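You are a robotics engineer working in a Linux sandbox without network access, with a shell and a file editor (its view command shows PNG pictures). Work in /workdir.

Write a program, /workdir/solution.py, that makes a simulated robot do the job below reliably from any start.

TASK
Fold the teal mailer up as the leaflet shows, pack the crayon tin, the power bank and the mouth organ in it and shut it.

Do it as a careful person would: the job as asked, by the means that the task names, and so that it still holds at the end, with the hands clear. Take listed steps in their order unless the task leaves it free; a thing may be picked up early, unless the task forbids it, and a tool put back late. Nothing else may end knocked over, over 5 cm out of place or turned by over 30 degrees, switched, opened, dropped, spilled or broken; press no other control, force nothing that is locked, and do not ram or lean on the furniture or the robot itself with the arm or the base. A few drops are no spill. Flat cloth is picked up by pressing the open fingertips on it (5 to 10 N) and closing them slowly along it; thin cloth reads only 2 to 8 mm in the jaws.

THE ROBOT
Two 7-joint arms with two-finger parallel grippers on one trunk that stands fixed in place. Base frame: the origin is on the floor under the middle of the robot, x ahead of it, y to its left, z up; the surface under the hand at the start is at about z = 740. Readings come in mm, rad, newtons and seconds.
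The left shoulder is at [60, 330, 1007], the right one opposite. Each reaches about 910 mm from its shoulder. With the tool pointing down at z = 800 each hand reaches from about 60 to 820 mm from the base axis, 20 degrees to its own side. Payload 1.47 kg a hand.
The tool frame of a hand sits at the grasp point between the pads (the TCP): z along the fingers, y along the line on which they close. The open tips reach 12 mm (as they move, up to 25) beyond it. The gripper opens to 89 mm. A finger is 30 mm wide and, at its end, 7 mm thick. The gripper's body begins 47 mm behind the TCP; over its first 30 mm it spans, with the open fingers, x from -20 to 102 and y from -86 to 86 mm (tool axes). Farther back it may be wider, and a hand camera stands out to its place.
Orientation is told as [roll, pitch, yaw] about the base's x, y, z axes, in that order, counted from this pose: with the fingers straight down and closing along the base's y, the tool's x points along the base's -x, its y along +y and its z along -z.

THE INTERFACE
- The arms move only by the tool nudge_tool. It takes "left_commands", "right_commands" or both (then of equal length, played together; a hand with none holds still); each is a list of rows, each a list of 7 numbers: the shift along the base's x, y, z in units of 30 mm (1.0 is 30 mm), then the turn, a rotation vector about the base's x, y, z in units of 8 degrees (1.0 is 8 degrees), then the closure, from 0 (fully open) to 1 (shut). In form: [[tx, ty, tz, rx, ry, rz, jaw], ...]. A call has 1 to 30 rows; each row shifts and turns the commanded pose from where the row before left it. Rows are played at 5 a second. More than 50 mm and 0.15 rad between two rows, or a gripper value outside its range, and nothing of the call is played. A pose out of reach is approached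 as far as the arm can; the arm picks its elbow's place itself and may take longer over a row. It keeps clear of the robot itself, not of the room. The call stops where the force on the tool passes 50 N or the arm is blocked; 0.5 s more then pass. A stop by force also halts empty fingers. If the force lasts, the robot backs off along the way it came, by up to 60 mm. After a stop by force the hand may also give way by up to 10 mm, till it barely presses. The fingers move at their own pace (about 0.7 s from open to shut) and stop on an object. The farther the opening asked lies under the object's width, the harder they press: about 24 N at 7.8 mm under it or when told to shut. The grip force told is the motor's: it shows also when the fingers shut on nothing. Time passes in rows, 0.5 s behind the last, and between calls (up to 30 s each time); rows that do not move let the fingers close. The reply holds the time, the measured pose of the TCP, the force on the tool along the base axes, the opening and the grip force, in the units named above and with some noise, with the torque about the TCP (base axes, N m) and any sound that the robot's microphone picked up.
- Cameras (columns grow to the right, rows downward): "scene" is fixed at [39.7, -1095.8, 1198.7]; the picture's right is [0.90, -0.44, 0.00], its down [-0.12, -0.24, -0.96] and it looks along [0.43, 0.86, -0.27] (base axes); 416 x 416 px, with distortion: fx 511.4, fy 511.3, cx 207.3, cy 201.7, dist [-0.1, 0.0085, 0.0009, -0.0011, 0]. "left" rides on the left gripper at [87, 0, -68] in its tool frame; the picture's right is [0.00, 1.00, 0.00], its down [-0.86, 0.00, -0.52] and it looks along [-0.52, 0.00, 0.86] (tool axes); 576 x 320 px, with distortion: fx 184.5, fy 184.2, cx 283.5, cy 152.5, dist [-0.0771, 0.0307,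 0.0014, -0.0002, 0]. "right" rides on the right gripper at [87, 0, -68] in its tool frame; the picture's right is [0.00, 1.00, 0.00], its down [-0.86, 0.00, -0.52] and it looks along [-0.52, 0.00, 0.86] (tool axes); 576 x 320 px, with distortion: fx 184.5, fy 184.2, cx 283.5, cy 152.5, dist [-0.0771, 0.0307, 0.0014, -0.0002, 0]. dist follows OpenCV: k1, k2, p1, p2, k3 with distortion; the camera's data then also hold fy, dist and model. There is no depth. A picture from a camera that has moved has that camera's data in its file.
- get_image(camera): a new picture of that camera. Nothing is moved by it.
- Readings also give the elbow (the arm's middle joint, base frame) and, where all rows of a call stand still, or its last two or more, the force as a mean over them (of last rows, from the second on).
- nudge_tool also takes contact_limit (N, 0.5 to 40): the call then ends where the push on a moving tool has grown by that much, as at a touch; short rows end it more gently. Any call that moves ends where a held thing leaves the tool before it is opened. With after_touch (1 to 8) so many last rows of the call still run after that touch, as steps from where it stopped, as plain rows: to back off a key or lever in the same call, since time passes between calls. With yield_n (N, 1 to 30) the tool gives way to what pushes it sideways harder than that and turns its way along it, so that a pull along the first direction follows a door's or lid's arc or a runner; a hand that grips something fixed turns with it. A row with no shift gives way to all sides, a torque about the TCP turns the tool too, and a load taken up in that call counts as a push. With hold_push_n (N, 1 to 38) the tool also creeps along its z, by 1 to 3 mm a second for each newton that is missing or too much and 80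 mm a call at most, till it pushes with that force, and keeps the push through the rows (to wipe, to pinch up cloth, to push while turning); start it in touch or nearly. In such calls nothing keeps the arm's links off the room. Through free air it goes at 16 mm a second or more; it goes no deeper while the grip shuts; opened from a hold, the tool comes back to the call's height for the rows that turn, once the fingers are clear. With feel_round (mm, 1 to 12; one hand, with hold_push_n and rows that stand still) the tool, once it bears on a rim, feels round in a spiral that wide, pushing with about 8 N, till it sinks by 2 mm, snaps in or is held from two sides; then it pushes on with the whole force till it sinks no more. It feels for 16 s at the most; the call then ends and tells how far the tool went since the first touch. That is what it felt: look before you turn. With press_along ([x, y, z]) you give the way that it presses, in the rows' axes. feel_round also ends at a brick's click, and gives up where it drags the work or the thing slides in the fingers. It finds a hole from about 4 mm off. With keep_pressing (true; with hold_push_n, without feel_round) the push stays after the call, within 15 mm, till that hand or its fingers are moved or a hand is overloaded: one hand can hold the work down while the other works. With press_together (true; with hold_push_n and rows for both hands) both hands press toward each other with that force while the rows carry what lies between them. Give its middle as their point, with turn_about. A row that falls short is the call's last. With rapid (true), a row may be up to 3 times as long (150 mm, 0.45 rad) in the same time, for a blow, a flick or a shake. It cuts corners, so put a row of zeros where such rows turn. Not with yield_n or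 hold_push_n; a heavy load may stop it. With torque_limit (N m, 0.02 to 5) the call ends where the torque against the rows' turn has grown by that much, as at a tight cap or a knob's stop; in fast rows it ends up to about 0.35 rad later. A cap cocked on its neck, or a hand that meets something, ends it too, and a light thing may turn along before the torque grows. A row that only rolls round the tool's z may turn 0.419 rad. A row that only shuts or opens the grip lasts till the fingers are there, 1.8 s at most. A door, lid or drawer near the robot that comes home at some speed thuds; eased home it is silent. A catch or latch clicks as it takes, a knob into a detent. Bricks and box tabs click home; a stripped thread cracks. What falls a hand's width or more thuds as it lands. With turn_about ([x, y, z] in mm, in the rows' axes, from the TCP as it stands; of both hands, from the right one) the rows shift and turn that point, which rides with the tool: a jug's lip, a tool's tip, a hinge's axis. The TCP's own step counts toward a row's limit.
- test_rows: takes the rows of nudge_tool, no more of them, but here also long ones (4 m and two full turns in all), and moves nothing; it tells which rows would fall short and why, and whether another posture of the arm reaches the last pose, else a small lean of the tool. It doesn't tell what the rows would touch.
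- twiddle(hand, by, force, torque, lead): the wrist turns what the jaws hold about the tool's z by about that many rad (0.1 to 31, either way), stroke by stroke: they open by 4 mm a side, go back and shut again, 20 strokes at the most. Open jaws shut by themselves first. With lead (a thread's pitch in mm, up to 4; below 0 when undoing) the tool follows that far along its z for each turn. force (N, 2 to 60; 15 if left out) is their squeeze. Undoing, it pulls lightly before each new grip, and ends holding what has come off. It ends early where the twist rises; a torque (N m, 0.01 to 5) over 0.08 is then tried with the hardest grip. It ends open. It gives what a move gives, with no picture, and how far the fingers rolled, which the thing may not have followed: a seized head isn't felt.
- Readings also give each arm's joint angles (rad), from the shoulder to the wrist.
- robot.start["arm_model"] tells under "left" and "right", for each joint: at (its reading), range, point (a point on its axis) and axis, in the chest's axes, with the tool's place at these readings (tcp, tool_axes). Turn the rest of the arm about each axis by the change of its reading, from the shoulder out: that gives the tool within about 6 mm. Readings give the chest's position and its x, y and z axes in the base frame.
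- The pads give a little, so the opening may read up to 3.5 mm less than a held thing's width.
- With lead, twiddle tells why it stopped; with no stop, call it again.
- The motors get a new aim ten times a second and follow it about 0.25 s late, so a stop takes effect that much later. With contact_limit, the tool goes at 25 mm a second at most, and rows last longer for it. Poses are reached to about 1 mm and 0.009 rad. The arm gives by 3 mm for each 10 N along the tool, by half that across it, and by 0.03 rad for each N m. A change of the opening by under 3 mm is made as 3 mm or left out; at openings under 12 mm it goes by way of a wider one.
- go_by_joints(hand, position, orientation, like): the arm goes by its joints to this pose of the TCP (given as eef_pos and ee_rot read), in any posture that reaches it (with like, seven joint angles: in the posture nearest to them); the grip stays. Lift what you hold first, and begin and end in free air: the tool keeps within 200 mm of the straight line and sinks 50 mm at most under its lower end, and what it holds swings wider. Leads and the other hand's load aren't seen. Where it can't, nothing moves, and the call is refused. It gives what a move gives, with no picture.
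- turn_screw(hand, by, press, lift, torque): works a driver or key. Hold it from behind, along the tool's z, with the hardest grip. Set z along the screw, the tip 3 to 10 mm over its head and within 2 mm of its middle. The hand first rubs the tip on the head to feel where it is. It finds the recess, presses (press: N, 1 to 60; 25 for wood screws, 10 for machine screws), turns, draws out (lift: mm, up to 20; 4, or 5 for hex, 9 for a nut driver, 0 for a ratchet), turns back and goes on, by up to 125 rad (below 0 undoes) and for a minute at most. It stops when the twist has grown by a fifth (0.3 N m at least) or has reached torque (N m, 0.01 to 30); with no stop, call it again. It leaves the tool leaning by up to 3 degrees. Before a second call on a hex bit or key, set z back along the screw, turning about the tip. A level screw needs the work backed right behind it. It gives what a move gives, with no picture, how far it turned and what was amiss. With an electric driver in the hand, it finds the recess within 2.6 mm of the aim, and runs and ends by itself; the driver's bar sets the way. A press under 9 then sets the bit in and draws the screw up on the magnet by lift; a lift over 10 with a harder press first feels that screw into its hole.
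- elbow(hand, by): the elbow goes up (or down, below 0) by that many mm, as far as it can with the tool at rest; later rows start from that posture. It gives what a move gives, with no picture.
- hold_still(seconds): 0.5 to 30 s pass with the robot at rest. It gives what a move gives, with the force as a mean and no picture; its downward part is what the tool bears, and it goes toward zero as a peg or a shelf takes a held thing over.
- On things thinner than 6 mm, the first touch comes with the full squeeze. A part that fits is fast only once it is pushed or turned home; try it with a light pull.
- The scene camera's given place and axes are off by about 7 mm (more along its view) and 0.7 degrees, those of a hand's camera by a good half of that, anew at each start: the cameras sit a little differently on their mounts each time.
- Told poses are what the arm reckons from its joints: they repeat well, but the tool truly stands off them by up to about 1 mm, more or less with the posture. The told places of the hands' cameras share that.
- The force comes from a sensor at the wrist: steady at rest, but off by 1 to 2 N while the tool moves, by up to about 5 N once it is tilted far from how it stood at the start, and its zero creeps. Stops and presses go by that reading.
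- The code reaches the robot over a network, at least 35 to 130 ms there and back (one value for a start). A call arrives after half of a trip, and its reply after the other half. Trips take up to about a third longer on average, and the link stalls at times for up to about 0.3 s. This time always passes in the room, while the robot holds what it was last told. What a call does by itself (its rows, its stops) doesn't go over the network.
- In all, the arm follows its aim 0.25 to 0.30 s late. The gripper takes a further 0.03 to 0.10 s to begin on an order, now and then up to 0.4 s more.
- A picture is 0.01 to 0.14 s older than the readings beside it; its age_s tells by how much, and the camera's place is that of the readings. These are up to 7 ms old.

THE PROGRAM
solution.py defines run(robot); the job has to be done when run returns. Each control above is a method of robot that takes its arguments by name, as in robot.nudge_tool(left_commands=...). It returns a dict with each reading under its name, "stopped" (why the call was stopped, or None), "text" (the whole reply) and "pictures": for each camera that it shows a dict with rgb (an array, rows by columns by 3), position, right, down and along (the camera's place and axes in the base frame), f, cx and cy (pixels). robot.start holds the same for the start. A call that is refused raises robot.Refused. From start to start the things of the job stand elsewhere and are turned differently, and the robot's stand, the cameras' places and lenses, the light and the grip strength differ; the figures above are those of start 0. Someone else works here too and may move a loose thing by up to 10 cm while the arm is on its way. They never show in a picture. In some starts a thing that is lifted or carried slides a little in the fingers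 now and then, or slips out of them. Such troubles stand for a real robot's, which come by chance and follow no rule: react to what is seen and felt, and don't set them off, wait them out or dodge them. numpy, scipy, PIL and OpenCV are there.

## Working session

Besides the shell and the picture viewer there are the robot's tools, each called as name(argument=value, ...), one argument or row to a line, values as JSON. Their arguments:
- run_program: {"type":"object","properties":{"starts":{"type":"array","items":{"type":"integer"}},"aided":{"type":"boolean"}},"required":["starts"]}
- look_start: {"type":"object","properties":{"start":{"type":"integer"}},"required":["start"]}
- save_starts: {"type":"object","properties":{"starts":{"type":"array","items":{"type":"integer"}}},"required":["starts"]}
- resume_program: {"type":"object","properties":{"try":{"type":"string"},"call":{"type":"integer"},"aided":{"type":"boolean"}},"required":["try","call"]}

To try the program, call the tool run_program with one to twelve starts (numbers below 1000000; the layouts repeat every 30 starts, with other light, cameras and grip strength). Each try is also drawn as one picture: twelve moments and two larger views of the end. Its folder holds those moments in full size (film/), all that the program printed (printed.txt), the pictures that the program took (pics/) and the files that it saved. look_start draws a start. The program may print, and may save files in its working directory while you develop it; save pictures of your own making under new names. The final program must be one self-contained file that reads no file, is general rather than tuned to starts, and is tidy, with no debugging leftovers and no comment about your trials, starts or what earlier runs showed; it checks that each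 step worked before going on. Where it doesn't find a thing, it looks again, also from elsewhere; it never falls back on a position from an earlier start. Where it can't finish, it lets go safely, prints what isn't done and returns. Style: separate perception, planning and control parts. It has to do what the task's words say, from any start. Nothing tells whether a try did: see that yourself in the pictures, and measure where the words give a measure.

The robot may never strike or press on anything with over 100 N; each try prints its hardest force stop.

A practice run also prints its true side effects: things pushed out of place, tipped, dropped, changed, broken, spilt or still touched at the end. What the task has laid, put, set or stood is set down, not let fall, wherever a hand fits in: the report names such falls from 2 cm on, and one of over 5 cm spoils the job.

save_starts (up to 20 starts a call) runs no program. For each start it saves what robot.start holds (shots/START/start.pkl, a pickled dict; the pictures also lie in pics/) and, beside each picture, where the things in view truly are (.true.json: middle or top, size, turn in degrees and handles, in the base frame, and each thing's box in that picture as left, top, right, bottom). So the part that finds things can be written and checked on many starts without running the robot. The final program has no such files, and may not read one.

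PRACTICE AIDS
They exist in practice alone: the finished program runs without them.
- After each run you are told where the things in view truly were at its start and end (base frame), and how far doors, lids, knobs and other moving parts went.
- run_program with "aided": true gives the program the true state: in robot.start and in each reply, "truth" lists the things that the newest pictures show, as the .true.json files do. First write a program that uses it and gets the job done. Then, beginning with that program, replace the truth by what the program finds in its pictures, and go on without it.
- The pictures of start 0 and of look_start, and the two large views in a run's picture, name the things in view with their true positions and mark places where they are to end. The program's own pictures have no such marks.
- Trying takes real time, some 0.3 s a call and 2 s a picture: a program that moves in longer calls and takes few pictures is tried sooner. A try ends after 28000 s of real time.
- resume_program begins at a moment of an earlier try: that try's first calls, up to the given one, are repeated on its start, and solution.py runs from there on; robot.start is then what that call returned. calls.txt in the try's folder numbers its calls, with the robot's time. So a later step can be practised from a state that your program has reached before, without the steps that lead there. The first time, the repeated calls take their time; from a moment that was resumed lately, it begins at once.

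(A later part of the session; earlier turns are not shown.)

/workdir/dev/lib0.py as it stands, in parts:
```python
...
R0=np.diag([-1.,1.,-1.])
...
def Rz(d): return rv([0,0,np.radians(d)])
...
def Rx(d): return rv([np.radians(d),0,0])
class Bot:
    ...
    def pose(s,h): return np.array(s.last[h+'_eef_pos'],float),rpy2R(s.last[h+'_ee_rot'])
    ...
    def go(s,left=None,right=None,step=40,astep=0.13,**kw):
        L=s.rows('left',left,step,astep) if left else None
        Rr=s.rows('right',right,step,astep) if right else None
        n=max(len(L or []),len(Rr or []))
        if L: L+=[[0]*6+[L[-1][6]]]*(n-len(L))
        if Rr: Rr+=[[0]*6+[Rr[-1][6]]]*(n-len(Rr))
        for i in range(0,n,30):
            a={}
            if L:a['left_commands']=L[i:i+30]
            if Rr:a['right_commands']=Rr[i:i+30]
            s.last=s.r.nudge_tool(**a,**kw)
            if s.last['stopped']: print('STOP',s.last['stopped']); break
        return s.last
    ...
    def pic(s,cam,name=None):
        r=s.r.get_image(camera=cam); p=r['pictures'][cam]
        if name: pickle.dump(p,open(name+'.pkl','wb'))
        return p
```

View /workdir/z.png

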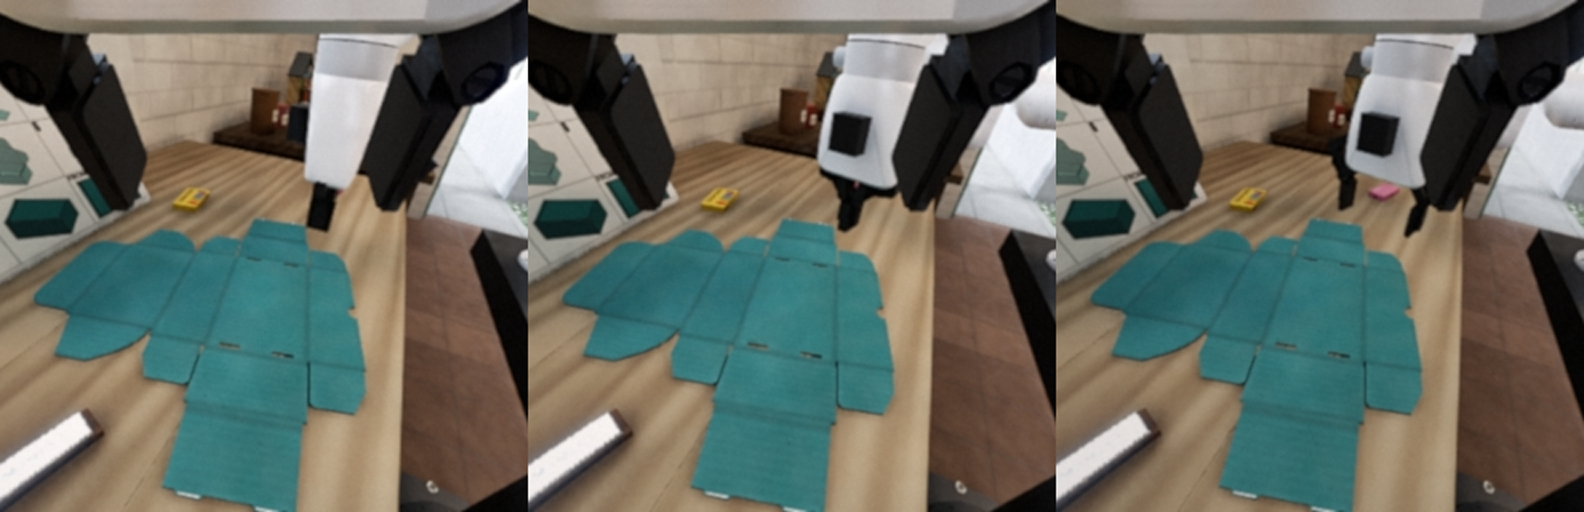

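View /workdir/runs/004_start12/film.png

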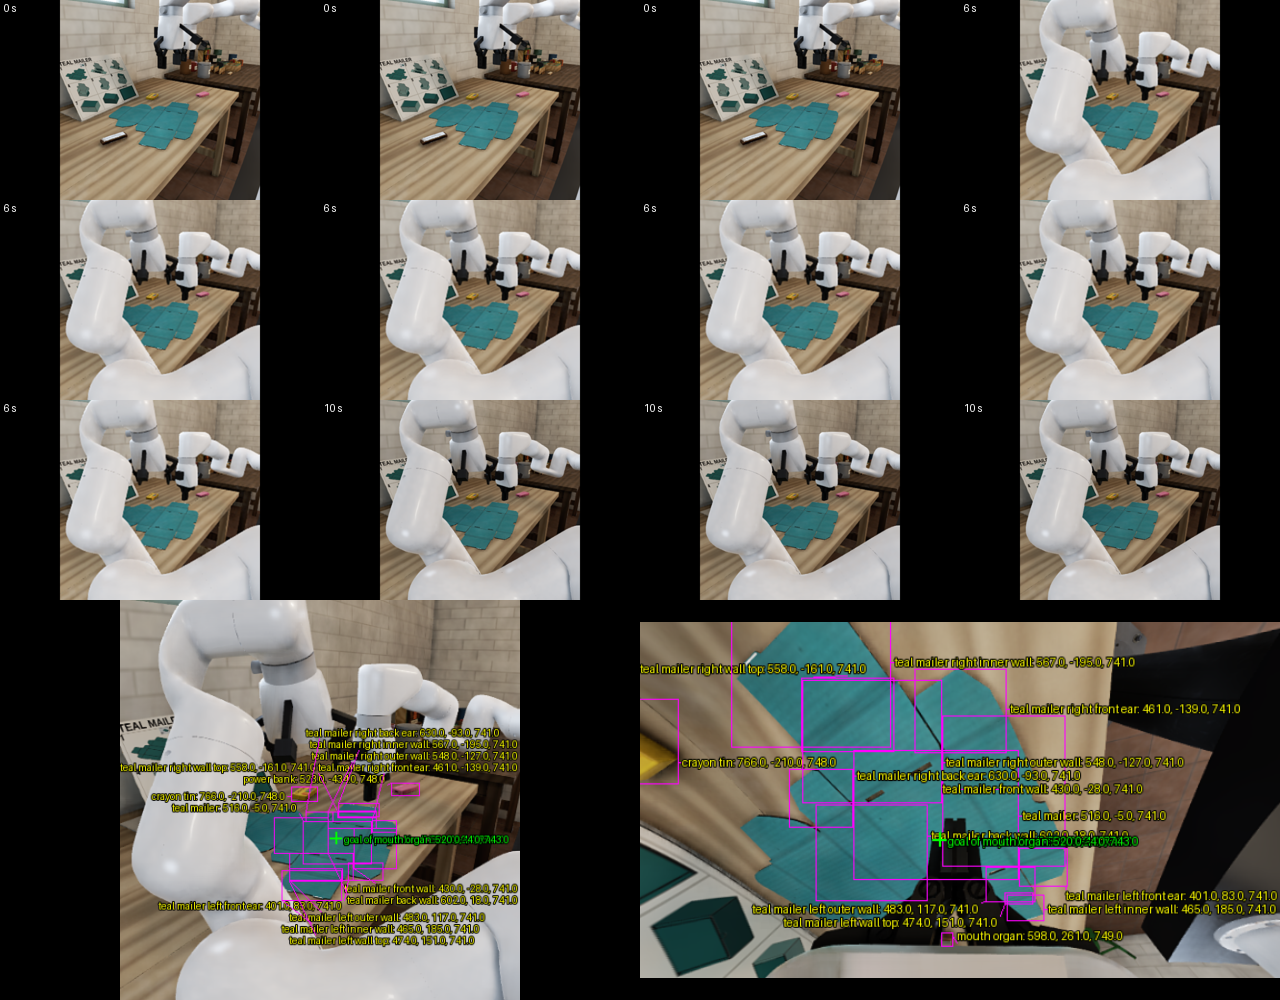

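```bash
cd /workdir; cat > dev/common_e.py <<'E'
def truth(l): return {t['name'].replace('teal mailer ',''):t for t in l['truth']}
def angs(l): return {k:t['now'] for k,t in truth(l).items() if 'now' in t and abs(t['now'])>0.5}
class Fr:
    def __init__(s,t): s.c=np.array([*t['centre'][:2],740.]); s.yaw=t['yaw']; s.R=Rz(t['yaw'])
    def p(s,x,y,z=0): return s.c+s.R@np.array([x,y,z],float)
    def inv(s,p): return s.R.T@(np.array(p)-s.c)
def tcp(tip,R,ext=24.5): return np.array(tip,float)-R[:,2]*ext
def st(b,tag,F=None):
    l=b.last; o=[tag]
    for h in('left','right'):
        p,R=b.pose(h); t=p+R[:,2]*24.5; f=np.array(l[h+'_ft_force'])
        o.append(f"{h[0]} {np.round(F.inv(t),1).tolist()} F{np.round(F.R.T@f,1).tolist()}")
    m=truth(l).get('teal mailer')
    print(*o,angs(l),(np.round(F.inv(m['centre'])).tolist(),m['yaw']-F.yaw,m['tilt']) if m else '',l.get('sound',''))
E
cat > dev/e3.py <<'E'
def run(robot):
    b=Bot(robot); F=Fr(truth(robot.start)['teal mailer'])
    B=Rz(F.yaw+90)
    RL=B@Rx(-12)@R0; RR=B@R0
    b.go(left=[(tcp(F.p(-60,0,60),RL),RL,1.0),(tcp(F.p(-60,0,12),RL),RL)],right=[(tcp(F.p(70,-130,60),RR),RR,1.0),(tcp(F.p(70,-141,8),RR),RR)]); st(b,'above',F)
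    b.pic('scene')
    b.go(left=[(tcp(F.p(-60,0,-5),RL),RL)],step=3,contact_limit=3); st(b,'ltouch',F); print(b.last['text'][:300])
    b.last=robot.nudge_tool(left_commands=[[0,0,-4/30,0,0,0,1],[0]*6+[1],[0]*6+[1]]); st(b,'lpress',F)
    b.last=robot.nudge_tool(left_commands=[[0]*6+[1]]*2); st(b,'lzero',F)
    b.go(right=[(tcp(F.p(70,-141,-5),RR),RR)],step=3,contact_limit=2); st(b,'rtouch',F)
    def rel(x,y,z,n=1,**kw):
        d=F.R@np.array([x,y,z])/30/n
        b.last=robot.nudge_tool(right_commands=[[*map(float,d),0,0,0,1]]*n+[[0]*6+[1]]*2,**kw); st(b,f'rel{x,y,z}',F)
    rel(0,0,0.7)
    rel(0,4,0)
    for i in range(3): rel(0,1,0)
    for i in range(6): rel(0,0.3,2)
    for i in range(8): rel(0,3,3)
    b.pic('scene'); b.pic('left')
E
cat dev/lib0.py dev/common_e.py dev/e3.py > solution.py
```

```text
(no output)
```

run_program(
  starts=[12],
  aided=true,
)

```text
start 12: the program ran to its end; ended at 31 s after 27 calls; force stops 0; side effects: lost mailer is still touched; picture: runs/005_start12/film.png
truly, at the start (base frame, mm): teal mailer middle [516.0, -5.0, 741.0], turned -75.0 degrees; crayon tin middle [766.0, -210.0, 748.0], turned -77.0 degrees; teal mailer inside top [520.0, -4.0, 743.0], turned -75.0 degrees; power bank middle [523.0, -434.0, 748.0], turned 74.0 degrees; mouth organ middle [598.0, 261.0, 749.0], turned -108.0 degrees; teal mailer right inner wall middle [567.0, -195.0, 741.0], turned to 0.0 degrees (shut 90.0, open 0.0); teal mailer right wall top middle [558.0, -161.0, 741.0], turned to 0.0 degrees (shut 90.0, open 0.0); teal mailer left outer wall middle [483.0, 117.0, 741.0], turned to -0.0 degrees (shut 90.0, open 0.0); teal mailer left wall top middle [474.0, 151.0, 741.0], turned to 0.0 degrees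 (shut 90.0, open 0.0); teal mailer left front ear middle [401.0, 83.0, 741.0], turned to -0.0 degrees (shut 90.0, open 0.0); teal mailer right outer wall middle [548.0, -127.0, 741.0], turned to -0.0 degrees (shut 90.0, open 0.0); teal mailer left inner wall middle [465.0, 185.0, 741.0], turned to 0.0 degrees (shut 90.0, open 0.0); teal mailer right front ear middle [461.0, -139.0, 741.0], turned to -0.0 degrees (shut 90.0, open 0.0); teal mailer left back ear middle [571.0, 129.0, 741.0], turned to 0.0 degrees (shut 90.0, open 0.0); teal mailer right back ear middle [630.0, -93.0, 741.0], turned to 0.0 degrees (shut 90.0, open 0.0); teal mailer front wall middle [430.0, -28.0, 741.0], turned to 0.0 degrees (shut 90.0, open 0.0)
truly, at the end (base frame, mm): teal mailer middle [518.0, -5.0, 741.0], turned -74.0 degrees; crayon tin middle [766.0, -210.0, 748.0], turned -77.0 degrees; teal mailer inside top [522.0, -4.0, 743.0], turned -74.0 degrees; power bank middle [523.0, -434.0, 748.0], turned 74.0 degrees; mouth organ middle [598.0, 261.0, 749.0], turned -108.0 degrees; teal mailer left outer wall middle [484.0, 117.0, 742.0], turned to 0.0 degrees (shut 90.0, open 0.0); teal mailer right front ear middle [465.0, -139.0, 742.0], turned to 0.0 degrees (shut 90.0, open 0.0); teal mailer front wall middle [433.0, -29.0, 742.0], turned to 0.1 degrees (shut 90.0, open 0.0); teal mailer left wall top middle [474.0, 151.0, 742.0], turned to -0.0 degrees (shut 90.0, open 0.0); teal mailer left front ear middle [403.0, 82.0, 742.0], turned to 0.0 degrees (shut 90.0, open 0.0); teal mailer left back ear middle [571.0, 130.0, 742.0], turned to 0.0 degrees (shut 90.0, open 0.0); teal mailer back wall middle [604.0, 19.0, 741.0], turned to -0.0 degrees (shut 90.0, open 0.0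); teal mailer left inner wall middle [465.0, 185.0, 742.0], turned to -0.0 degrees (shut 90.0, open 0.0); teal mailer right outer wall middle [552.0, -126.0, 741.0], turned to -0.0 degrees (shut 90.0, open 0.0); teal mailer right wall top middle [562.0, -161.0, 741.0], turned to 0.0 degrees (shut 90.0, open 0.0); teal mailer right inner wall middle [571.0, -195.0, 741.0], turned to -0.0 degrees (shut 90.0, open 0.0)
truly, parts that move: teal mailer right inner wall turns from 90 (shut) to 0 (open) degrees: 0 at the start, 0 to 0 on the way, -0 at the end; teal mailer right wall top turns from 90 (shut) to 0 (open) degrees: 0 at the start, 0 to 0 on the way, 0 at the end; teal mailer left outer wall turns from 90 (shut) to 0 (open) degrees: -0 at the start, -0 to -0 on the way, 0 at the end; teal mailer left wall top turns from 90 (shut) to 0 (open) degrees: 0 at the start, 0 to 0 on the way, -0 at the end; teal mailer left front ear turns from 90 (shut) to 0 (open) degrees: -0 at the start, -0 to -0 on the way, 0 at the end; teal mailer right outer wall turns from 90 (shut) to 0 (open) degrees: -0 at the start, -0 to -0 on the way, -0 at the end; teal mailer left inner wall turns from 90 (shut) to 0 (open) degrees: 0 at the start, 0 to 0 on the way, -0 at the end; teal mailer right front ear turns from 90 (shut) to 0 (open) degrees: -0 at the start, -0 to -0 on the way, 0 at the end
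s on the row's line, as far along as the tool got
rtouch l [-58.6, 0.2, 3.0] F[-0.6, 0.4, 1.4] r [69.9, -141.6, 0.0] F[0.2, -0.1, 0.5] {} ([0.0, 1.0, 1.0], 0.0, 0) 
rel(0, 0, 0.7) l [-58.6, 0.2, 3.0] F[-0.7, 0.5, 1.5] r [69.9, -141.7, 0.0] F[0.1, -0.2, 0.3] {} ([0.0, 1.0, 1.0], 0.0, 0) 
rel(0, 4, 0) l [-58.6, 0.2, 3.0] F[-0.6, 0.4, 1.4] r [69.9, -137.2, 0.3] F[-0.1, -0.2, -0.1] {} ([0.0, 1.0, 1.0], 0.0, 0) 
rel(0, 1, 0) l [-58.6, 0.2, 3.0] F[-0.8, 0.5, 1.4] r [69.5, -136.2, 0.1] F[0.1, -0.1, -0.1] {} ([0.0, 1.0, 1.0], 0.0, 0) 
rel(0, 1, 0) l [-58.6, 0.3, 3.0] F[-0.7, 0.8, 1.5] r [70.3, -135.2, 0.2] F[0.5, -1.3, 0.0] {} ([0.0, 1.0, 1.0], 0.0, 0) 
rel(0, 1, 0) l [-58.6, 0.4, 3.0] F[-0.9, 1.2, 1.2] r [69.7, -134.5, 0.4] F[0.2, -1.0, 0.2] {} ([0.0, 1.0, 1.0], 0.0, 0) 
rel(0, 0.3, 2) l [-58.6, 0.3, 3.0] F[-0.7, 0.9, 1.5] r [69.4, -133.8, 2.5] F[-0.1, -0.8, -0.1] {} ([1.0, 2.0, 2.0], 1.0, 0) 
rel(0, 0.3, 2) l [-58.6, 0.3, 3.0] F[-0.5, 0.9, 1.4] r [70.2, -133.0, 4.5] F[0.2, -0.1, -0.1] {} ([1.0, 2.0, 1.0], 1.0, 0) 
rel(0, 0.3, 2) l [-58.6, 0.3, 3.0] F[-0.5, 0.9, 1.4] r [70.5, -133.3, 6.7] F[0.0, -0.3, -0.2] {} ([1.0, 2.0, 1.0], 1.0, 0) 
rel(0, 0.3, 2) l [-58.6, 0.3, 3.0] F[-0.5, 0.6, 1.3] r [70.2, -132.2, 8.6] F[0.1, -0.0, 0.0] {} ([1.0, 2.0, 1.0], 1.0, 0) 
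rel(0, 0.3, 2) l [-58.6, 0.3, 3.0] F[-0.5, 0.8, 1.5] r [70.1, -132.3, 10.7] F[0.1, -0.1, 0.0] {} ([1.0, 2.0, 1.0], 1.0, 0) 
rel(0, 0.3, 2) l [-58.6, 0.3, 3.0] F[-0.5, 0.7, 1.4] r [70.0, -132.4, 12.5] F[-0.1, -0.2, -0.1] {} ([1.0, 2.0, 1.0], 1.0, 0) 
rel(0, 3, 3) l [-58.6, 0.3, 3.0] F[-0.6, 0.6, 1.5] r [69.8, -128.9, 15.6] F[-0.1, -0.3, -0.1] {} ([1.0, 2.0, 1.0], 1.0, 0) 
rel(0, 3, 3) l [-58.6, 0.3, 3.0] F[-0.6, 0.6, 1.5] r [69.7, -125.8, 18.8] F[-0.1, -0.1, 0.0] {} ([1.0, 2.0, 1.0], 1.0, 0) 
rel(0, 3, 3) l [-58.6, 0.3, 3.0] F[-0.5, 0.6, 1.4] r [70.1, -122.5, 21.9] F[0.1, -0.4, 0.0] {} ([1.0, 2.0, 1.0], 1.0, 0) 
rel(0, 3, 3) l [-58.6, 0.3, 3.0] F[-0.6, 0.6, 1.5] r [69.6, -120.1, 24.3] F[0.2, 0.0, 0.1] {} ([1.0, 2.0, 1.0], 1.0, 0) 
rel(0, 3, 3) l [-58.6, 0.2, 3.0] F[-0.5, 0.6, 1.3] r [69.6, -116.9, 27.5] F[0.0, -0.2, 0.1] {} ([1.0, 2.0, 1.0], 1.0, 0) 
rel(0, 3, 3) l [-58.6, 0.2, 3.0] F[-0.5, 0.4, 1.3] r [69.6, -113.8, 30.5] F[0.1, -0.0, 0.0] {} ([1.0, 2.0, 1.0], 1.0, 0) 
rel(0, 3, 3) l [-58.6, 0.2, 3.0] F[-0.7, 0.6, 1.4] r [69.8, -110.9, 33.2] F[-0.0, -0.1, 0.0] {} ([1.0, 2.0, 1.0], 1.0, 0) 
rel(0, 3, 3) l [-58.6, 0.2, 3.0] F[-0.5, 0.4, 1.5] r [69.6, -107.6, 36.6] F[0.2, -0.1, 0.0] {} ([1.0, 2.0, 1.0], 1.0, 0)
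```

```bash
cd /workdir; cat $(ls -d runs/* | tail -1)/printed.txt
```

```text
above l [-60.3, -0.1, 11.9] F[-0.4, 0.2, -0.2] r [69.8, -141.5, 7.8] F[0.1, -0.1, 0.1] {} ([0.0, 0.0, 1.0], 0.0, 0) 
STOP stopped in row 5 (left hand): the force on the tool changed by as much as was asked; the commanded pose now lies on the row's line, as far along as the tool got
ltouch l [-58.8, -0.4, 3.1] F[-0.4, 0.1, 0.7] r [70.3, -141.0, 7.6] F[0.2, -0.1, 0.2] {} ([0.0, 0.0, 2.0], 0.0, 0) 
clock: 4.3
left_eef_pos: [499.1, 56.7, 767.1]
left_ee_rot: [-0.211, 0.0, 0.262]
left_ft_force: [0.0, 0.4, 0.7]
left_moment: [-0.09, -0.01, 0.01]
left_opening: 0.0
left_finger_force: 22.6
left_joint angles: [0.796, 0.429, -0.257, 2.169, 0.583, 0.464, -2.822]
left_elbow: [187.0, 219.0, 1252.1]
right_e
lpress l [-58.5, 0.1, 2.6] F[-2.1, -2.4, 7.4] r [70.3, -141.1, 7.7] F[0.3, -0.1, 0.1] {} ([0.0, 1.0, 1.0], 0.0, 0) 
lzero l [-58.5, 0.1, 2.6] F[-1.9, -2.6, 7.4] r [70.3, -141.1, 7.7] F[0.4, -0.1, 0.0] {} ([0.0, 1.0, 1.0], 0.0, 0) 
STOP stopped in row 5 (right hand): the force on the tool changed by as much as was asked; the commanded pose now lies on the row's line, as far along as the tool got
rtouch l [-58.6, 0.2, 3.0] F[-0.6, 0.4, 1.4] r [69.9, -141.6, 0.0] F[0.2, -0.1, 0.5] {} ([0.0, 1.0, 1.0], 0.0, 0) 
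rel(0, 0, 0.7) l [-58.6, 0.2, 3.0] F[-0.7, 0.5, 1.5] r [69.9, -141.7, 0.0] F[0.1, -0.2, 0.3] {} ([0.0, 1.0, 1.0], 0.0, 0) 
rel(0, 4, 0) l [-58.6, 0.2, 3.0] F[-0.6, 0.4, 1.4] r [69.9, -137.2, 0.3] F[-0.1, -0.2, -0.1] {} ([0.0, 1.0, 1.0], 0.0, 0) 
rel(0, 1, 0) l [-58.6, 0.2, 3.0] F[-0.8, 0.5, 1.4] r [69.5, -136.2, 0.1] F[0.1, -0.1, -0.1] {} ([0.0, 1.0, 1.0], 0.0, 0) 
rel(0, 1, 0) l [-58.6, 0.3, 3.0] F[-0.7, 0.8, 1.5] r [70.3, -135.2, 0.2] F[0.5, -1.3, 0.0] {} ([0.0, 1.0, 1.0], 0.0, 0) 
rel(0, 1, 0) l [-58.6, 0.4, 3.0] F[-0.9, 1.2, 1.2] r [69.7, -134.5, 0.4] F[0.2, -1.0, 0.2] {} ([0.0, 1.0, 1.0], 0.0, 0) 
rel(0, 0.3, 2) l [-58.6, 0.3, 3.0] F[-0.7, 0.9, 1.5] r [69.4, -133.8, 2.5] F[-0.1, -0.8, -0.1] {} ([1.0, 2.0, 2.0], 1.0, 0) 
rel(0, 0.3, 2) l [-58.6, 0.3, 3.0] F[-0.5, 0.9, 1.4] r [70.2, -133.0, 4.5] F[0.2, -0.1, -0.1] {} ([1.0, 2.0, 1.0], 1.0, 0) 
rel(0, 0.3, 2) l [-58.6, 0.3, 3.0] F[-0.5, 0.9, 1.4] r [70.5, -133.3, 6.7] F[0.0, -0.3, -0.2] {} ([1.0, 2.0, 1.0], 1.0, 0) 
rel(0, 0.3, 2) l [-58.6, 0.3, 3.0] F[-0.5, 0.6, 1.3] r [70.2, -132.2, 8.6] F[0.1, -0.0, 0.0] {} ([1.0, 2.0, 1.0], 1.0, 0) 
rel(0, 0.3, 2) l [-58.6, 0.3, 3.0] F[-0.5, 0.8, 1.5] r [70.1, -132.3, 10.7] F[0.1, -0.1, 0.0] {} ([1.0, 2.0, 1.0], 1.0, 0) 
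rel(0, 0.3, 2) l [-58.6, 0.3, 3.0] F[-0.5, 0.7, 1.4] r [70.0, -132.4, 12.5] F[-0.1, -0.2, -0.1] {} ([1.0, 2.0, 1.0], 1.0, 0) 
rel(0, 3, 3) l [-58.6, 0.3, 3.0] F[-0.6, 0.6, 1.5] r [69.8, -128.9, 15.6] F[-0.1, -0.3, -0.1] {} ([1.0, 2.0, 1.0], 1.0, 0) 
rel(0, 3, 3) l [-58.6, 0.3, 3.0] F[-0.6, 0.6, 1.5] r [69.7, -125.8, 18.8] F[-0.1, -0.1, 0.0] {} ([1.0, 2.0, 1.0], 1.0, 0) 
rel(0, 3, 3) l [-58.6, 0.3, 3.0] F[-0.5, 0.6, 1.4] r [70.1, -122.5, 21.9] F[0.1, -0.4, 0.0] {} ([1.0, 2.0, 1.0], 1.0, 0) 
rel(0, 3, 3) l [-58.6, 0.3, 3.0] F[-0.6, 0.6, 1.5] r [69.6, -120.1, 24.3] F[0.2, 0.0, 0.1] {} ([1.0, 2.0, 1.0], 1.0, 0) 
rel(0, 3, 3) l [-58.6, 0.2, 3.0] F[-0.5, 0.6, 1.3] r [69.6, -116.9, 27.5] F[0.0, -0.2, 0.1] {} ([1.0, 2.0, 1.0], 1.0, 0) 
rel(0, 3, 3) l [-58.6, 0.2, 3.0] F[-0.5, 0.4, 1.3] r [69.6, -113.8, 30.5] F[0.1, -0.0, 0.0] {} ([1.0, 2.0, 1.0], 1.0, 0) 
rel(0, 3, 3) l [-58.6, 0.2, 3.0] F[-0.7, 0.6, 1.4] r [69.8, -110.9, 33.2] F[-0.0, -0.1, 0.0] {} ([1.0, 2.0, 1.0], 1.0, 0) 
rel(0, 3, 3) l [-58.6, 0.2, 3.0] F[-0.5, 0.4, 1.5] r [69.6, -107.6, 36.6] F[0.2, -0.1, 0.0] {} ([1.0, 2.0, 1.0], 1.0, 0) 
```

```bash
cd /workdir; python3 - <<'E'
s=open('dev/common_e.py').read()
s=s.replace("    print(*o,angs","    log(*o,angs")
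s="LOG=open('log.txt','w')\ndef log(*a): print(*a,file=LOG,flush=True)\n"+s
open('dev/common_e.py','w').write(s)
s=open('dev/lib0.py').read()
s=s.replace("print('STOP',s.last['stopped']); break","log('STOP',s.last['stopped'][:70]); break")
open('dev/lib0.py','w').write(s)
E
cat > lg <<'E'
#!/bin/bash
cat $(ls -d /workdir/runs/* | tail -${1:-1} | head -1)/log.txt
E
chmod +x lg
cat > dev/e3.py <<'E'
def run(robot):
    b=Bot(robot); F=Fr(truth(robot.start)['teal mailer'])
    B=Rz(F.yaw+90)
    RL=B@R0; RR=B@R0
    b.go(left=[(tcp(F.p(-85,0,60),RL),RL,0.3),(tcp(F.p(-85,0,8),RL),RL)],right=[(tcp(F.p(70,-130,60),RR),RR,1.0),(tcp(F.p(70,-141,8),RR),RR)]); st(b,'above',F)
    b.pic('scene')
    b.go(right=[(tcp(F.p(70,-141,-5),RR),RR)],step=3,contact_limit=2); st(b,'rtouch',F)
    b.last=robot.nudge_tool(left_commands=[[0]*6+[.3]]*3,hold_push_n=20,keep_pressing=True); st(b,'lpress',F)
    def rel(x,y,z,n=1,**kw):
        d=F.R@np.array([x,y,z])/30/n
        b.last=robot.nudge_tool(right_commands=[[*map(float,d),0,0,0,1]]*n+[[0]*6+[1]]*2,**kw); st(b,f'rel{x,y,z}',F)
    def to(x,y,z,n=1):
        p,R=b.pose('right'); d=np.array([x,y,z])-F.inv(p+R[:,2]*24.5); rel(*map(float,np.round(d,1)),n=n)
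    rel(0,0,0.7)
    rel(0,6,0)
    for i in range(2): rel(0,1,0)
    for i in range(4): rel(0,0.3,2)
    for i in range(4): rel(0,3,3)
    for y in (-90,-70,-56,-90): to(70,y,25,3)
    b.pic('scene'); b.pic('left')
E
cat dev/lib0.py dev/common_e.py dev/e3.py > solution.py
```

```text
(no output)
```

run_program(
  starts=[12],
  aided=true,
)

```text
start 12: the program ran to its end; ended at 26 s after 22 calls; force stops 0; side effects: lost mailer is still touched; lost mailer left side is still touched; picture: runs/006_start12/film.png
truly, at the start (base frame, mm): teal mailer middle [516.0, -5.0, 741.0], turned -75.0 degrees; crayon tin middle [766.0, -210.0, 748.0], turned -77.0 degrees; teal mailer inside top [520.0, -4.0, 743.0], turned -75.0 degrees; power bank middle [523.0, -434.0, 748.0], turned 74.0 degrees; mouth organ middle [598.0, 261.0, 749.0], turned -108.0 degrees; teal mailer right inner wall middle [567.0, -195.0, 741.0], turned to 0.0 degrees (shut 90.0, open 0.0); teal mailer right wall top middle [558.0, -161.0, 741.0], turned to 0.0 degrees (shut 90.0, open 0.0); teal mailer left outer wall middle [483.0, 117.0, 741.0], turned to -0.0 degrees (shut 90.0, open 0.0); teal mailer left wall top middle [474.0, 151.0, 741.0], turned to 0.0 degrees (shut 90.0, open 0.0); teal mailer left front ear middle [401.0, 83.0, 741.0], turned to -0.0 degrees (shut 90.0, open 0.0); teal mailer right outer wall middle [548.0, -127.0, 741.0], turned to -0.0 degrees (shut 90.0, open 0.0); teal mailer left inner wall middle [465.0, 185.0, 741.0], turned to 0.0 degrees (shut 90.0, open 0.0); teal mailer right front ear middle [461.0, -139.0, 741.0], turned to -0.0 degrees (shut 90.0, open 0.0); teal mailer left back ear middle [571.0, 129.0, 741.0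], turned to 0.0 degrees (shut 90.0, open 0.0); teal mailer right back ear middle [630.0, -93.0, 741.0], turned to 0.0 degrees (shut 90.0, open 0.0); teal mailer front wall middle [430.0, -28.0, 741.0], turned to 0.0 degrees (shut 90.0, open 0.0)
truly, at the end (base frame, mm): teal mailer middle [518.0, -5.0, 741.0], turned -75.0 degrees; crayon tin middle [766.0, -210.0, 748.0], turned -77.0 degrees; teal mailer inside top [522.0, -4.0, 743.0], turned -75.0 degrees; power bank middle [523.0, -434.0, 748.0], turned 74.0 degrees; mouth organ middle [598.0, 261.0, 749.0], turned -108.0 degrees; teal mailer left outer wall middle [485.0, 116.0, 741.0], turned to -0.0 degrees (shut 90.0, open 0.0); teal mailer right front ear middle [464.0, -140.0, 742.0], turned to 0.0 degrees (shut 90.0, open 0.0); teal mailer left wall top middle [475.0, 151.0, 741.0], turned to 0.1 degrees (shut 90.0, open 0.0); teal mailer front wall middle [433.0, -29.0, 742.0], turned to 1.2 degrees (shut 90.0, open 0.0); teal mailer left back ear middle [572.0, 129.0, 742.0], turned to 0.0 degrees (shut 90.0, open 0.0); teal mailer left front ear middle [403.0, 82.0, 742.0], turned to 0.0 degrees (shut 90.0, open 0.0); teal mailer left inner wall middle [466.0, 185.0, 742.0], turned to -0.0 degrees (shut 90.0, open 0.0); teal mailer right outer wall middle [552.0, -127.0, 742.0], turned to 0.0 degrees (shut 90.0, open 0.0); teal mailer back wall middle [604.0, 18.0, 741.0], turned to 0.0 degrees (shut 90.0, open 0.0); teal mailer right wall top middle [561.0, -161.0, 742.0], turned to -0.0 degrees (shut 90.0, open 0.0); teal mailer right inner wall middle [571.0, -195.0, 742.0], turned to -0.0 degrees (shut 90.0, open 0.0)
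truly, parts that move: teal mailer right inner wall turns from 90 (shut) to 0 (open) degrees: 0 at the start, 0 to 0 on the way, -0 at the end; teal mailer right wall top turns from 90 (shut) to 0 (open) degrees: 0 at the start, 0 to 0 on the way, -0 at the end; teal mailer left outer wall turns from 90 (shut) to 0 (open) degrees: -0 at the start, -0 to -0 on the way, -0 at the end; teal mailer left wall top turns from 90 (shut) to 0 (open) degrees: 0 at the start, 0 to 0.1 on the way, 0.1 at the end; teal mailer left front ear turns from 90 (shut) to 0 (open) degrees: -0 at the start, -0 to -0 on the way, 0 at the end; teal mailer right outer wall turns from 90 (shut) to 0 (open) degrees: -0 at the start, -0 to -0 on the way, 0 at the end; teal mailer left inner wall turns from 90 (shut) to 0 (open) degrees: 0 at the start, 0 to 0 on the way, -0 at the end; teal mailer right front ear turns from 90 (shut) to 0 (open) degrees: -0 at the start, -0 to -0 on the way, 0 at the end
```

```bash
cd /workdir; ./lg
```

```text
above l [-85.1, -0.1, 7.7] F[-0.4, 0.4, 0.0] r [69.5, -140.7, 7.7] F[0.1, -0.1, 0.0] {} ([0.0, 0.0, 1.0], 0.0, 0) 
STOP stopped in row 5 (right hand): the force on the tool changed by as muc
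rtouch l [-85.1, -0.1, 7.9] F[-0.4, 0.2, 0.1] r [69.7, -141.4, 0.1] F[0.4, -0.4, 0.8] {} ([0.0, 0.0, 1.0], 0.0, 0) 
lpress l [-84.1, 0.4, -1.9] F[-3.2, -4.3, 15.8] r [69.7, -141.4, 0.1] F[-0.1, -0.2, 0.1] {} ([0.0, 0.0, 1.0], 0.0, 0) 
rel(0, 0, 0.7) l [-83.7, 0.4, -2.3] F[-4.3, -5.8, 19.9] r [69.7, -141.5, 0.2] F[-0.2, -0.3, 0.2] {} ([0.0, 0.0, 1.0], 0.0, 0) 
rel(0, 6, 0) l [-83.7, 0.6, -2.2] F[-4.1, -5.5, 19.7] r [69.9, -135.6, 0.4] F[0.5, -1.8, 0.1] {} ([0.0, 0.0, 1.0], 0.0, 0) 
rel(0, 1, 0) l [-83.4, 1.1, -2.3] F[-3.8, -5.1, 19.4] r [69.9, -135.0, 0.7] F[0.8, -2.5, 0.0] {} ([0.0, 1.0, 1.0], 0.0, 0) 
rel(0, 1, 0) l [-83.4, 1.6, -2.3] F[-3.7, -4.0, 19.4] r [70.3, -133.9, 0.7] F[1.2, -2.8, 0.3] {} ([1.0, 2.0, 1.0], 0.0, 0) 
rel(0, 0.3, 2) l [-83.4, 1.6, -2.3] F[-3.8, -4.0, 19.4] r [70.3, -133.7, 2.5] F[0.6, -2.8, -0.7] {'front wall': 1.5} ([1.0, 2.0, 1.0], 0.0, 0) 
rel(0, 0.3, 2) l [-83.5, 1.6, -2.3] F[-3.6, -3.8, 19.1] r [69.5, -132.5, 4.6] F[0.1, -0.2, -0.1] {'front wall': 1.3} ([1.0, 2.0, 1.0], 0.0, 0) 
rel(0, 0.3, 2) l [-83.5, 1.6, -2.3] F[-3.5, -3.9, 19.2] r [70.3, -132.6, 6.3] F[-0.0, -0.1, 0.1] {'front wall': 1.2} ([1.0, 2.0, 1.0], 0.0, 0) 
rel(0, 0.3, 2) l [-83.5, 1.6, -2.3] F[-3.6, -3.8, 19.3] r [69.4, -131.9, 8.7] F[0.1, -0.1, 0.1] {'front wall': 1.2} ([1.0, 2.0, 1.0], 0.0, 0) 
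rel(0, 3, 3) l [-83.5, 1.6, -2.3] F[-3.6, -3.8, 19.2] r [69.5, -128.9, 11.6] F[0.2, -0.1, -0.1] {'front wall': 1.2} ([1.0, 2.0, 1.0], 0.0, 0) 
rel(0, 3, 3) l [-83.5, 1.7, -2.3] F[-3.5, -3.8, 19.2] r [69.7, -126.0, 15.0] F[-0.2, -0.5, -0.3] {'front wall': 1.2} ([1.0, 2.0, 1.0], 0.0, 0) 
rel(0, 3, 3) l [-83.5, 1.7, -2.3] F[-3.6, -3.8, 19.1] r [69.9, -122.5, 17.9] F[0.0, -0.2, -0.2] {'front wall': 1.2} ([1.0, 2.0, 1.0], 0.0, 0) 
rel(0, 3, 3) l [-83.5, 1.7, -2.3] F[-3.6, -3.8, 19.1] r [69.8, -119.6, 21.2] F[-0.1, -0.3, 0.0] {'front wall': 1.2} ([1.0, 2.0, 1.0], 0.0, 0) 
rel(0.2, 29.6, 3.8) l [-83.5, 1.7, -2.3] F[-3.5, -3.9, 19.3] r [70.1, -90.2, 24.4] F[-0.1, -0.2, -0.1] {'front wall': 1.2} ([1.0, 2.0, 1.0], 0.0, 0) 
rel(-0.1, 20.2, 0.6) l [-83.5, 1.7, -2.3] F[-3.6, -3.9, 19.2] r [69.7, -70.5, 25.0] F[0.2, -0.1, 0.1] {'front wall': 1.2} ([1.0, 2.0, 1.0], 0.0, 0) 
rel(0.3, 14.5, -0.0) l [-83.4, 1.7, -2.3] F[-3.5, -3.7, 19.2] r [70.2, -55.5, 25.6] F[0.1, -0.1, 0.0] {'front wall': 1.2} ([1.0, 2.0, 1.0], 0.0, 0) 
rel(-0.2, -34.5, -0.6) l [-83.4, 1.7, -2.3] F[-3.6, -3.7, 19.2] r [69.9, -89.9, 24.5] F[0.2, 0.0, -0.3] {'front wall': 1.2} ([1.0, 2.0, 1.0], 0.0, 0) 
```

```bash
cd /workdir; cat > dev/e3.py <<'E'
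def run(robot):
    b=Bot(robot); F=Fr(truth(robot.start)['teal mailer'])
    B=Rz(F.yaw+90)
    RL=B@R0; RR=B@R0
    b.go(left=[(tcp(F.p(-70,0,60),RL),RL,0.3),(tcp(F.p(-70,0,8),RL),RL)],right=[(tcp(F.p(70,-130,60),RR),RR,1.0),(tcp(F.p(70,-141,8),RR),RR)]); st(b,'above',F)
    b.pic('scene')
    b.go(right=[(tcp(F.p(70,-141,-5),RR),RR)],step=3,contact_limit=2); st(b,'rtouch',F)
    b.last=robot.nudge_tool(left_commands=[[0]*6+[.3]]*3,hold_push_n=25,keep_pressing=True); st(b,'lpress',F)
    def rel(x,y,z,n=1,**kw):
        d=F.R@np.array([x,y,z])/30/n
        b.last=robot.nudge_tool(right_commands=[[*map(float,d),0,0,0,1]]*n+[[0]*6+[1]]*2,**kw); st(b,f'rel{x,y,z}',F)
    def to(x,y,z,n=1):
        p,R=b.pose('right'); d=np.array([x,y,z])-F.inv(p+R[:,2]*24.5); rel(*map(float,np.round(d,1)),n=n)
    rel(0,0,0.4)
    rel(0,7,0)
    for i in range(2): rel(0,2,0)
    for i in range(4): rel(0,1,1.5)
    for i in range(4): rel(0,3,3)
    for y in (-110,-100,-90,-80,-70,-80,-90,-100,-120): to(70,y,25,3)
    b.pic('scene'); b.pic('left')
E
cat dev/lib0.py dev/common_e.py dev/e3.py > solution.py
```

```text
(no output)
```

run_program(
  starts=[12],
  aided=true,
)

```text
start 12: the program ran to its end; ended at 34 s after 27 calls; force stops 0; side effects: lost mailer is still touched; lost mailer left side is still touched; picture: runs/007_start12/film.png
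truly, at the start (base frame, mm): teal mailer middle [516.0, -5.0, 741.0], turned -75.0 degrees; crayon tin middle [766.0, -210.0, 748.0], turned -77.0 degrees; teal mailer inside top [520.0, -4.0, 743.0], turned -75.0 degrees; power bank middle [523.0, -434.0, 748.0], turned 74.0 degrees; mouth organ middle [598.0, 261.0, 749.0], turned -108.0 degrees; teal mailer right inner wall middle [567.0, -195.0, 741.0], turned to 0.0 degrees (shut 90.0, open 0.0); teal mailer right wall top middle [558.0, -161.0, 741.0], turned to 0.0 degrees (shut 90.0, open 0.0); teal mailer left outer wall middle [483.0, 117.0, 741.0], turned to -0.0 degrees (shut 90.0, open 0.0); teal mailer left wall top middle [474.0, 151.0, 741.0], turned to 0.0 degrees (shut 90.0, open 0.0); teal mailer left front ear middle [401.0, 83.0, 741.0], turned to -0.0 degrees (shut 90.0, open 0.0); teal mailer right outer wall middle [548.0, -127.0, 741.0], turned to -0.0 degrees (shut 90.0, open 0.0); teal mailer left inner wall middle [465.0, 185.0, 741.0], turned to 0.0 degrees (shut 90.0, open 0.0); teal mailer right front ear middle [461.0, -139.0, 741.0], turned to -0.0 degrees (shut 90.0, open 0.0); teal mailer left back ear middle [571.0, 129.0, 741.0], turned to 0.0 degrees (shut 90.0, open 0.0); teal mailer right back ear middle [630.0, -93.0, 741.0], turned to 0.0 degrees (shut 90.0, open 0.0); teal mailer front wall middle [430.0, -28.0, 741.0], turned to 0.0 degrees (shut 90.0, open 0.0)
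truly, at the end (base frame, mm): teal mailer middle [522.0, -5.0, 741.0], turned -74.0 degrees; crayon tin middle [766.0, -210.0, 748.0], turned -77.0 degrees; teal mailer inside top [526.0, -4.0, 743.0], turned -74.0 degrees; power bank middle [523.0, -434.0, 748.0], turned 74.0 degrees; mouth organ middle [598.0, 261.0, 749.0], turned -108.0 degrees; teal mailer left outer wall middle [487.0, 116.0, 741.0], turned to -0.0 degrees (shut 90.0, open 0.0); teal mailer right front ear middle [471.0, -140.0, 742.0], turned to 0.0 degrees (shut 90.0, open 0.0); teal mailer front wall middle [437.0, -30.0, 742.0], turned to 1.0 degrees (shut 90.0, open 0.0); teal mailer left wall top middle [477.0, 150.0, 741.0], turned to 0.0 degrees (shut 90.0, open 0.0); teal mailer left front ear middle [406.0, 80.0, 742.0], turned to 0.0 degrees (shut 90.0, open 0.0); teal mailer left back ear middle [574.0, 130.0, 742.0], turned to 0.0 degrees (shut 90.0, open 0.0); teal mailer back wall middle [608.0, 20.0, 741.0], turned to 0.0 degrees (shut 90.0, open 0.0); teal mailer left inner wall middle [467.0, 184.0, 742.0], turned to 0.0 degrees (shut 90.0, open 0.0); teal mailer right outer wall middle [558.0, -126.0, 741.0], turned to -0.0 degrees (shut 90.0, open 0.0); teal mailer right wall top middle [568.0, -161.0, 741.0], turned to 0.0 degrees (shut 90.0, open 0.0); teal mailer left lid wing middle [662.0, 146.0, 742.0], turned to 0.0 degrees (shut 90.0, open 0.0)
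truly, parts that move: teal mailer right inner wall turns from 90 (shut) to 0 (open) degrees: 0 at the start, 0 to 0 on the way, -0 at the end; teal mailer right wall top turns from 90 (shut) to 0 (open) degrees: 0 at the start, 0 to 0 on the way, 0 at the end; teal mailer left outer wall turns from 90 (shut) to 0 (open) degrees: -0 at the start, -0 to -0 on the way, -0 at the end; teal mailer left wall top turns from 90 (shut) to 0 (open) degrees: 0 at the start, 0 to 0 on the way, 0 at the end; teal mailer left front ear turns from 90 (shut) to 0 (open) degrees: -0 at the start, -0 to -0 on the way, 0 at the end; teal mailer right outer wall turns from 90 (shut) to 0 (open) degrees: -0 at the start, -0 to -0 on the way, -0 at the end; teal mailer left inner wall turns from 90 (shut) to 0 (open) degrees: 0 at the start, 0 to 0 on the way, 0 at the end; teal mailer right front ear turns from 90 (shut) to 0 (open) degrees: -0 at the start, -0 to -0 on the way, 0 at the end
```

```bash
cd /workdir; ./lg
```

```text
above l [-69.8, -0.4, 8.0] F[-0.3, 0.3, 0.2] r [70.1, -141.2, 7.8] F[-0.1, -0.3, -0.1] {} ([0.0, 0.0, 1.0], 0.0, 0) 
STOP stopped in row 5 (right hand): the force on the tool changed by as muc
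rtouch l [-69.9, -0.6, 8.0] F[-0.4, 0.1, 0.0] r [70.1, -140.5, 0.0] F[0.5, -0.2, 0.7] {} ([0.0, 0.0, 1.0], 0.0, 0) 
lpress l [-68.4, 0.6, -2.2] F[-3.6, -3.7, 14.5] r [70.0, -140.4, 0.3] F[-0.1, -0.1, -0.3] {} ([0.0, 1.0, 1.0], 0.0, 0) 
rel(0, 0, 0.4) l [-68.0, 0.6, -2.7] F[-5.1, -6.3, 23.7] r [70.2, -141.1, 0.3] F[0.2, -0.1, -0.2] {} ([0.0, 1.0, 1.0], 0.0, 0) 
rel(0, 7, 0) l [-67.9, 0.9, -2.7] F[-5.1, -6.1, 23.4] r [69.8, -135.1, 0.2] F[0.8, -2.0, 0.1] {} ([0.0, 1.0, 1.0], 0.0, 0) 
rel(0, 2, 0) l [-67.8, 1.7, -2.7] F[-5.3, -5.8, 23.9] r [70.2, -133.6, 0.1] F[1.6, -3.6, 0.4] {} ([1.0, 2.0, 1.0], 1.0, 0) 
rel(0, 2, 0) l [-67.7, 2.6, -2.9] F[-5.1, -5.6, 25.1] r [70.4, -131.9, 0.3] F[2.1, -4.7, 0.5] {} ([1.0, 4.0, 1.0], 1.0, 0) 
rel(0, 1, 1.5) l [-67.7, 3.0, -2.9] F[-5.0, -5.1, 24.7] r [70.8, -130.8, 1.5] F[1.4, -4.4, -0.8] {'front wall': 1.2} ([1.0, 4.0, 1.0], 1.0, 0) 
rel(0, 1, 1.5) l [-67.7, 3.1, -2.9] F[-4.9, -4.8, 24.6] r [70.9, -130.7, 2.4] F[2.1, -5.0, -0.8] {'front wall': 2.1} ([1.0, 4.0, 1.0], 1.0, 0) 
rel(0, 1, 1.5) l [-67.5, 3.8, -2.8] F[-4.7, -3.9, 23.9] r [71.0, -129.4, 3.8] F[2.8, -5.7, 0.0] {'front wall': 2.9} ([1.0, 5.0, 1.0], 1.0, 0) 
rel(0, 1, 1.5) l [-67.5, 4.3, -2.8] F[-4.3, -3.2, 23.5] r [70.5, -128.1, 5.7] F[1.1, -5.4, 0.0] {'front wall': 3.8} ([2.0, 6.0, 1.0], 2.0, 0) 
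rel(0, 3, 3) l [-67.5, 4.3, -2.8] F[-4.5, -2.9, 23.5] r [69.9, -122.9, 9.5] F[0.2, -0.3, -0.1] {'front wall': 1.0} ([2.0, 6.0, 1.0], 2.0, 0) 
rel(0, 3, 3) l [-67.5, 4.3, -2.8] F[-4.5, -3.0, 23.4] r [69.4, -119.8, 12.5] F[-0.3, -0.2, 0.0] {'front wall': 1.0} ([2.0, 6.0, 1.0], 2.0, 0) 
rel(0, 3, 3) l [-67.5, 4.3, -2.8] F[-4.4, -3.1, 23.4] r [69.4, -116.8, 15.9] F[0.0, -0.3, 0.0] {'front wall': 1.0} ([2.0, 6.0, 1.0], 2.0, 0) 
rel(0, 3, 3) l [-67.5, 4.3, -2.8] F[-4.4, -3.0, 23.3] r [69.6, -113.6, 18.4] F[-0.1, -0.6, -0.1] {'front wall': 1.0} ([2.0, 6.0, 1.0], 2.0, 0) 
rel(0.4, 3.6, 6.6) l [-67.4, 4.5, -2.7] F[-4.4, -2.9, 23.4] r [69.7, -110.0, 25.1] F[0.2, -0.3, -0.1] {'front wall': 1.0} ([2.0, 6.0, 1.0], 2.0, 0) 
rel(0.3, 10.0, -0.1) l [-67.4, 4.5, -2.7] F[-4.4, -3.1, 23.4] r [69.9, -100.4, 25.6] F[0.3, -0.3, -0.1] {'front wall': 1.0} ([2.0, 6.0, 1.0], 2.0, 0) 
rel(0.1, 10.4, -0.6) l [-67.4, 4.5, -2.7] F[-4.4, -2.9, 23.5] r [70.5, -90.0, 24.9] F[0.2, -0.4, -0.1] {'front wall': 1.0} ([2.0, 6.0, 1.0], 1.0, 0) 
rel(-0.5, 10.0, 0.1) l [-67.4, 4.5, -2.7] F[-4.4, -2.9, 23.5] r [69.5, -79.8, 24.8] F[0.3, 0.0, 0.2] {'front wall': 1.0} ([2.0, 6.0, 1.0], 1.0, 0) 
rel(0.5, 9.8, 0.2) l [-67.4, 4.5, -2.8] F[-4.7, -2.8, 25.0] r [70.1, -69.6, 24.9] F[0.1, -0.3, 0.0] {'front wall': 1.0} ([2.0, 6.0, 1.0], 1.0, 0) 
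rel(-0.1, -10.4, 0.1) l [-67.4, 4.5, -2.8] F[-4.8, -2.7, 24.9] r [70.4, -80.2, 25.0] F[-0.0, -0.1, -0.1] {'front wall': 1.0} ([2.0, 6.0, 1.0], 1.0, 0) 
rel(-0.4, -9.8, -0.0) l [-67.4, 4.5, -2.8] F[-4.7, -2.7, 25.1] r [70.0, -89.9, 25.3] F[0.1, 0.1, -0.1] {'front wall': 1.0} ([2.0, 6.0, 1.0], 1.0, 0) 
rel(-0.0, -10.1, -0.3) l [-67.4, 4.5, -2.8] F[-4.7, -2.9, 24.9] r [69.7, -100.1, 24.2] F[0.1, 0.2, -0.1] {'front wall': 1.0} ([2.0, 6.0, 1.0], 1.0, 0) 
rel(0.3, -19.9, 0.8) l [-67.4, 4.5, -2.8] F[-4.5, -2.7, 24.8] r [70.1, -120.7, 25.0] F[0.1, 0.1, -0.1] {'front wall': 1.0} ([2.0, 6.0, 1.0], 1.0, 0) 
```

```bash
cd /workdir; cat > dev/e3.py <<'E'
def run(robot):
    b=Bot(robot); F=Fr(truth(robot.start)['teal mailer'])
    B=Rz(F.yaw)
    RL=B@Rx(-30)@R0; RR=B@Rx(4)@R0
    J=0.1
    b.go(left=[(tcp(F.p(-20,40,60),RL),RL,1),(tcp(F.p(-20,40,12),RL),RL)],right=[(F.p(-20,-121+40-6,60),RR,J),(F.p(-20,-121+40-6,25),RR)]); st(b,'above',F)
    b.pic('scene'); log(b.last['right_opening'])
    b.go(right=[(F.p(-20,-121+40-6,5),RR)],step=3,contact_limit=2); st(b,'rtouch',F)
    b.last=robot.nudge_tool(left_commands=[[0]*6+[1]]*6,hold_push_n=20,keep_pressing=True,press_along=[0,0,-1]); st(b,'lpress',F)
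    def rel(x,y,z,n=1,**kw):
        d=F.R@np.array([x,y,z])/30/n
        b.last=robot.nudge_tool(right_commands=[[*map(float,d),0,0,0,J]]*n+[[0]*6+[J]]*2,**kw); st(b,f'rel{x,y,z}',F)
    def to(x,y,z,n=1):
        p,R=b.pose('right'); d=np.array([x,y,z])-F.inv(p+R[:,2]*24.5); rel(*map(float,np.round(d,1)),n=n)
    rel(0,0,0.4)
    rel(0,7,0)
    for i in range(2): rel(0,2,0)
    for i in range(4): rel(0,0.5,3)
    for i in range(4): rel(0,4,3)
    for y in (10,10,10,10,-10,-10,-10,-10,-10): rel(0,y,0,3)
    b.pic('scene'); b.pic('left')
E
cat dev/lib0.py dev/common_e.py dev/e3.py > solution.py
```

```text
(no output)
```

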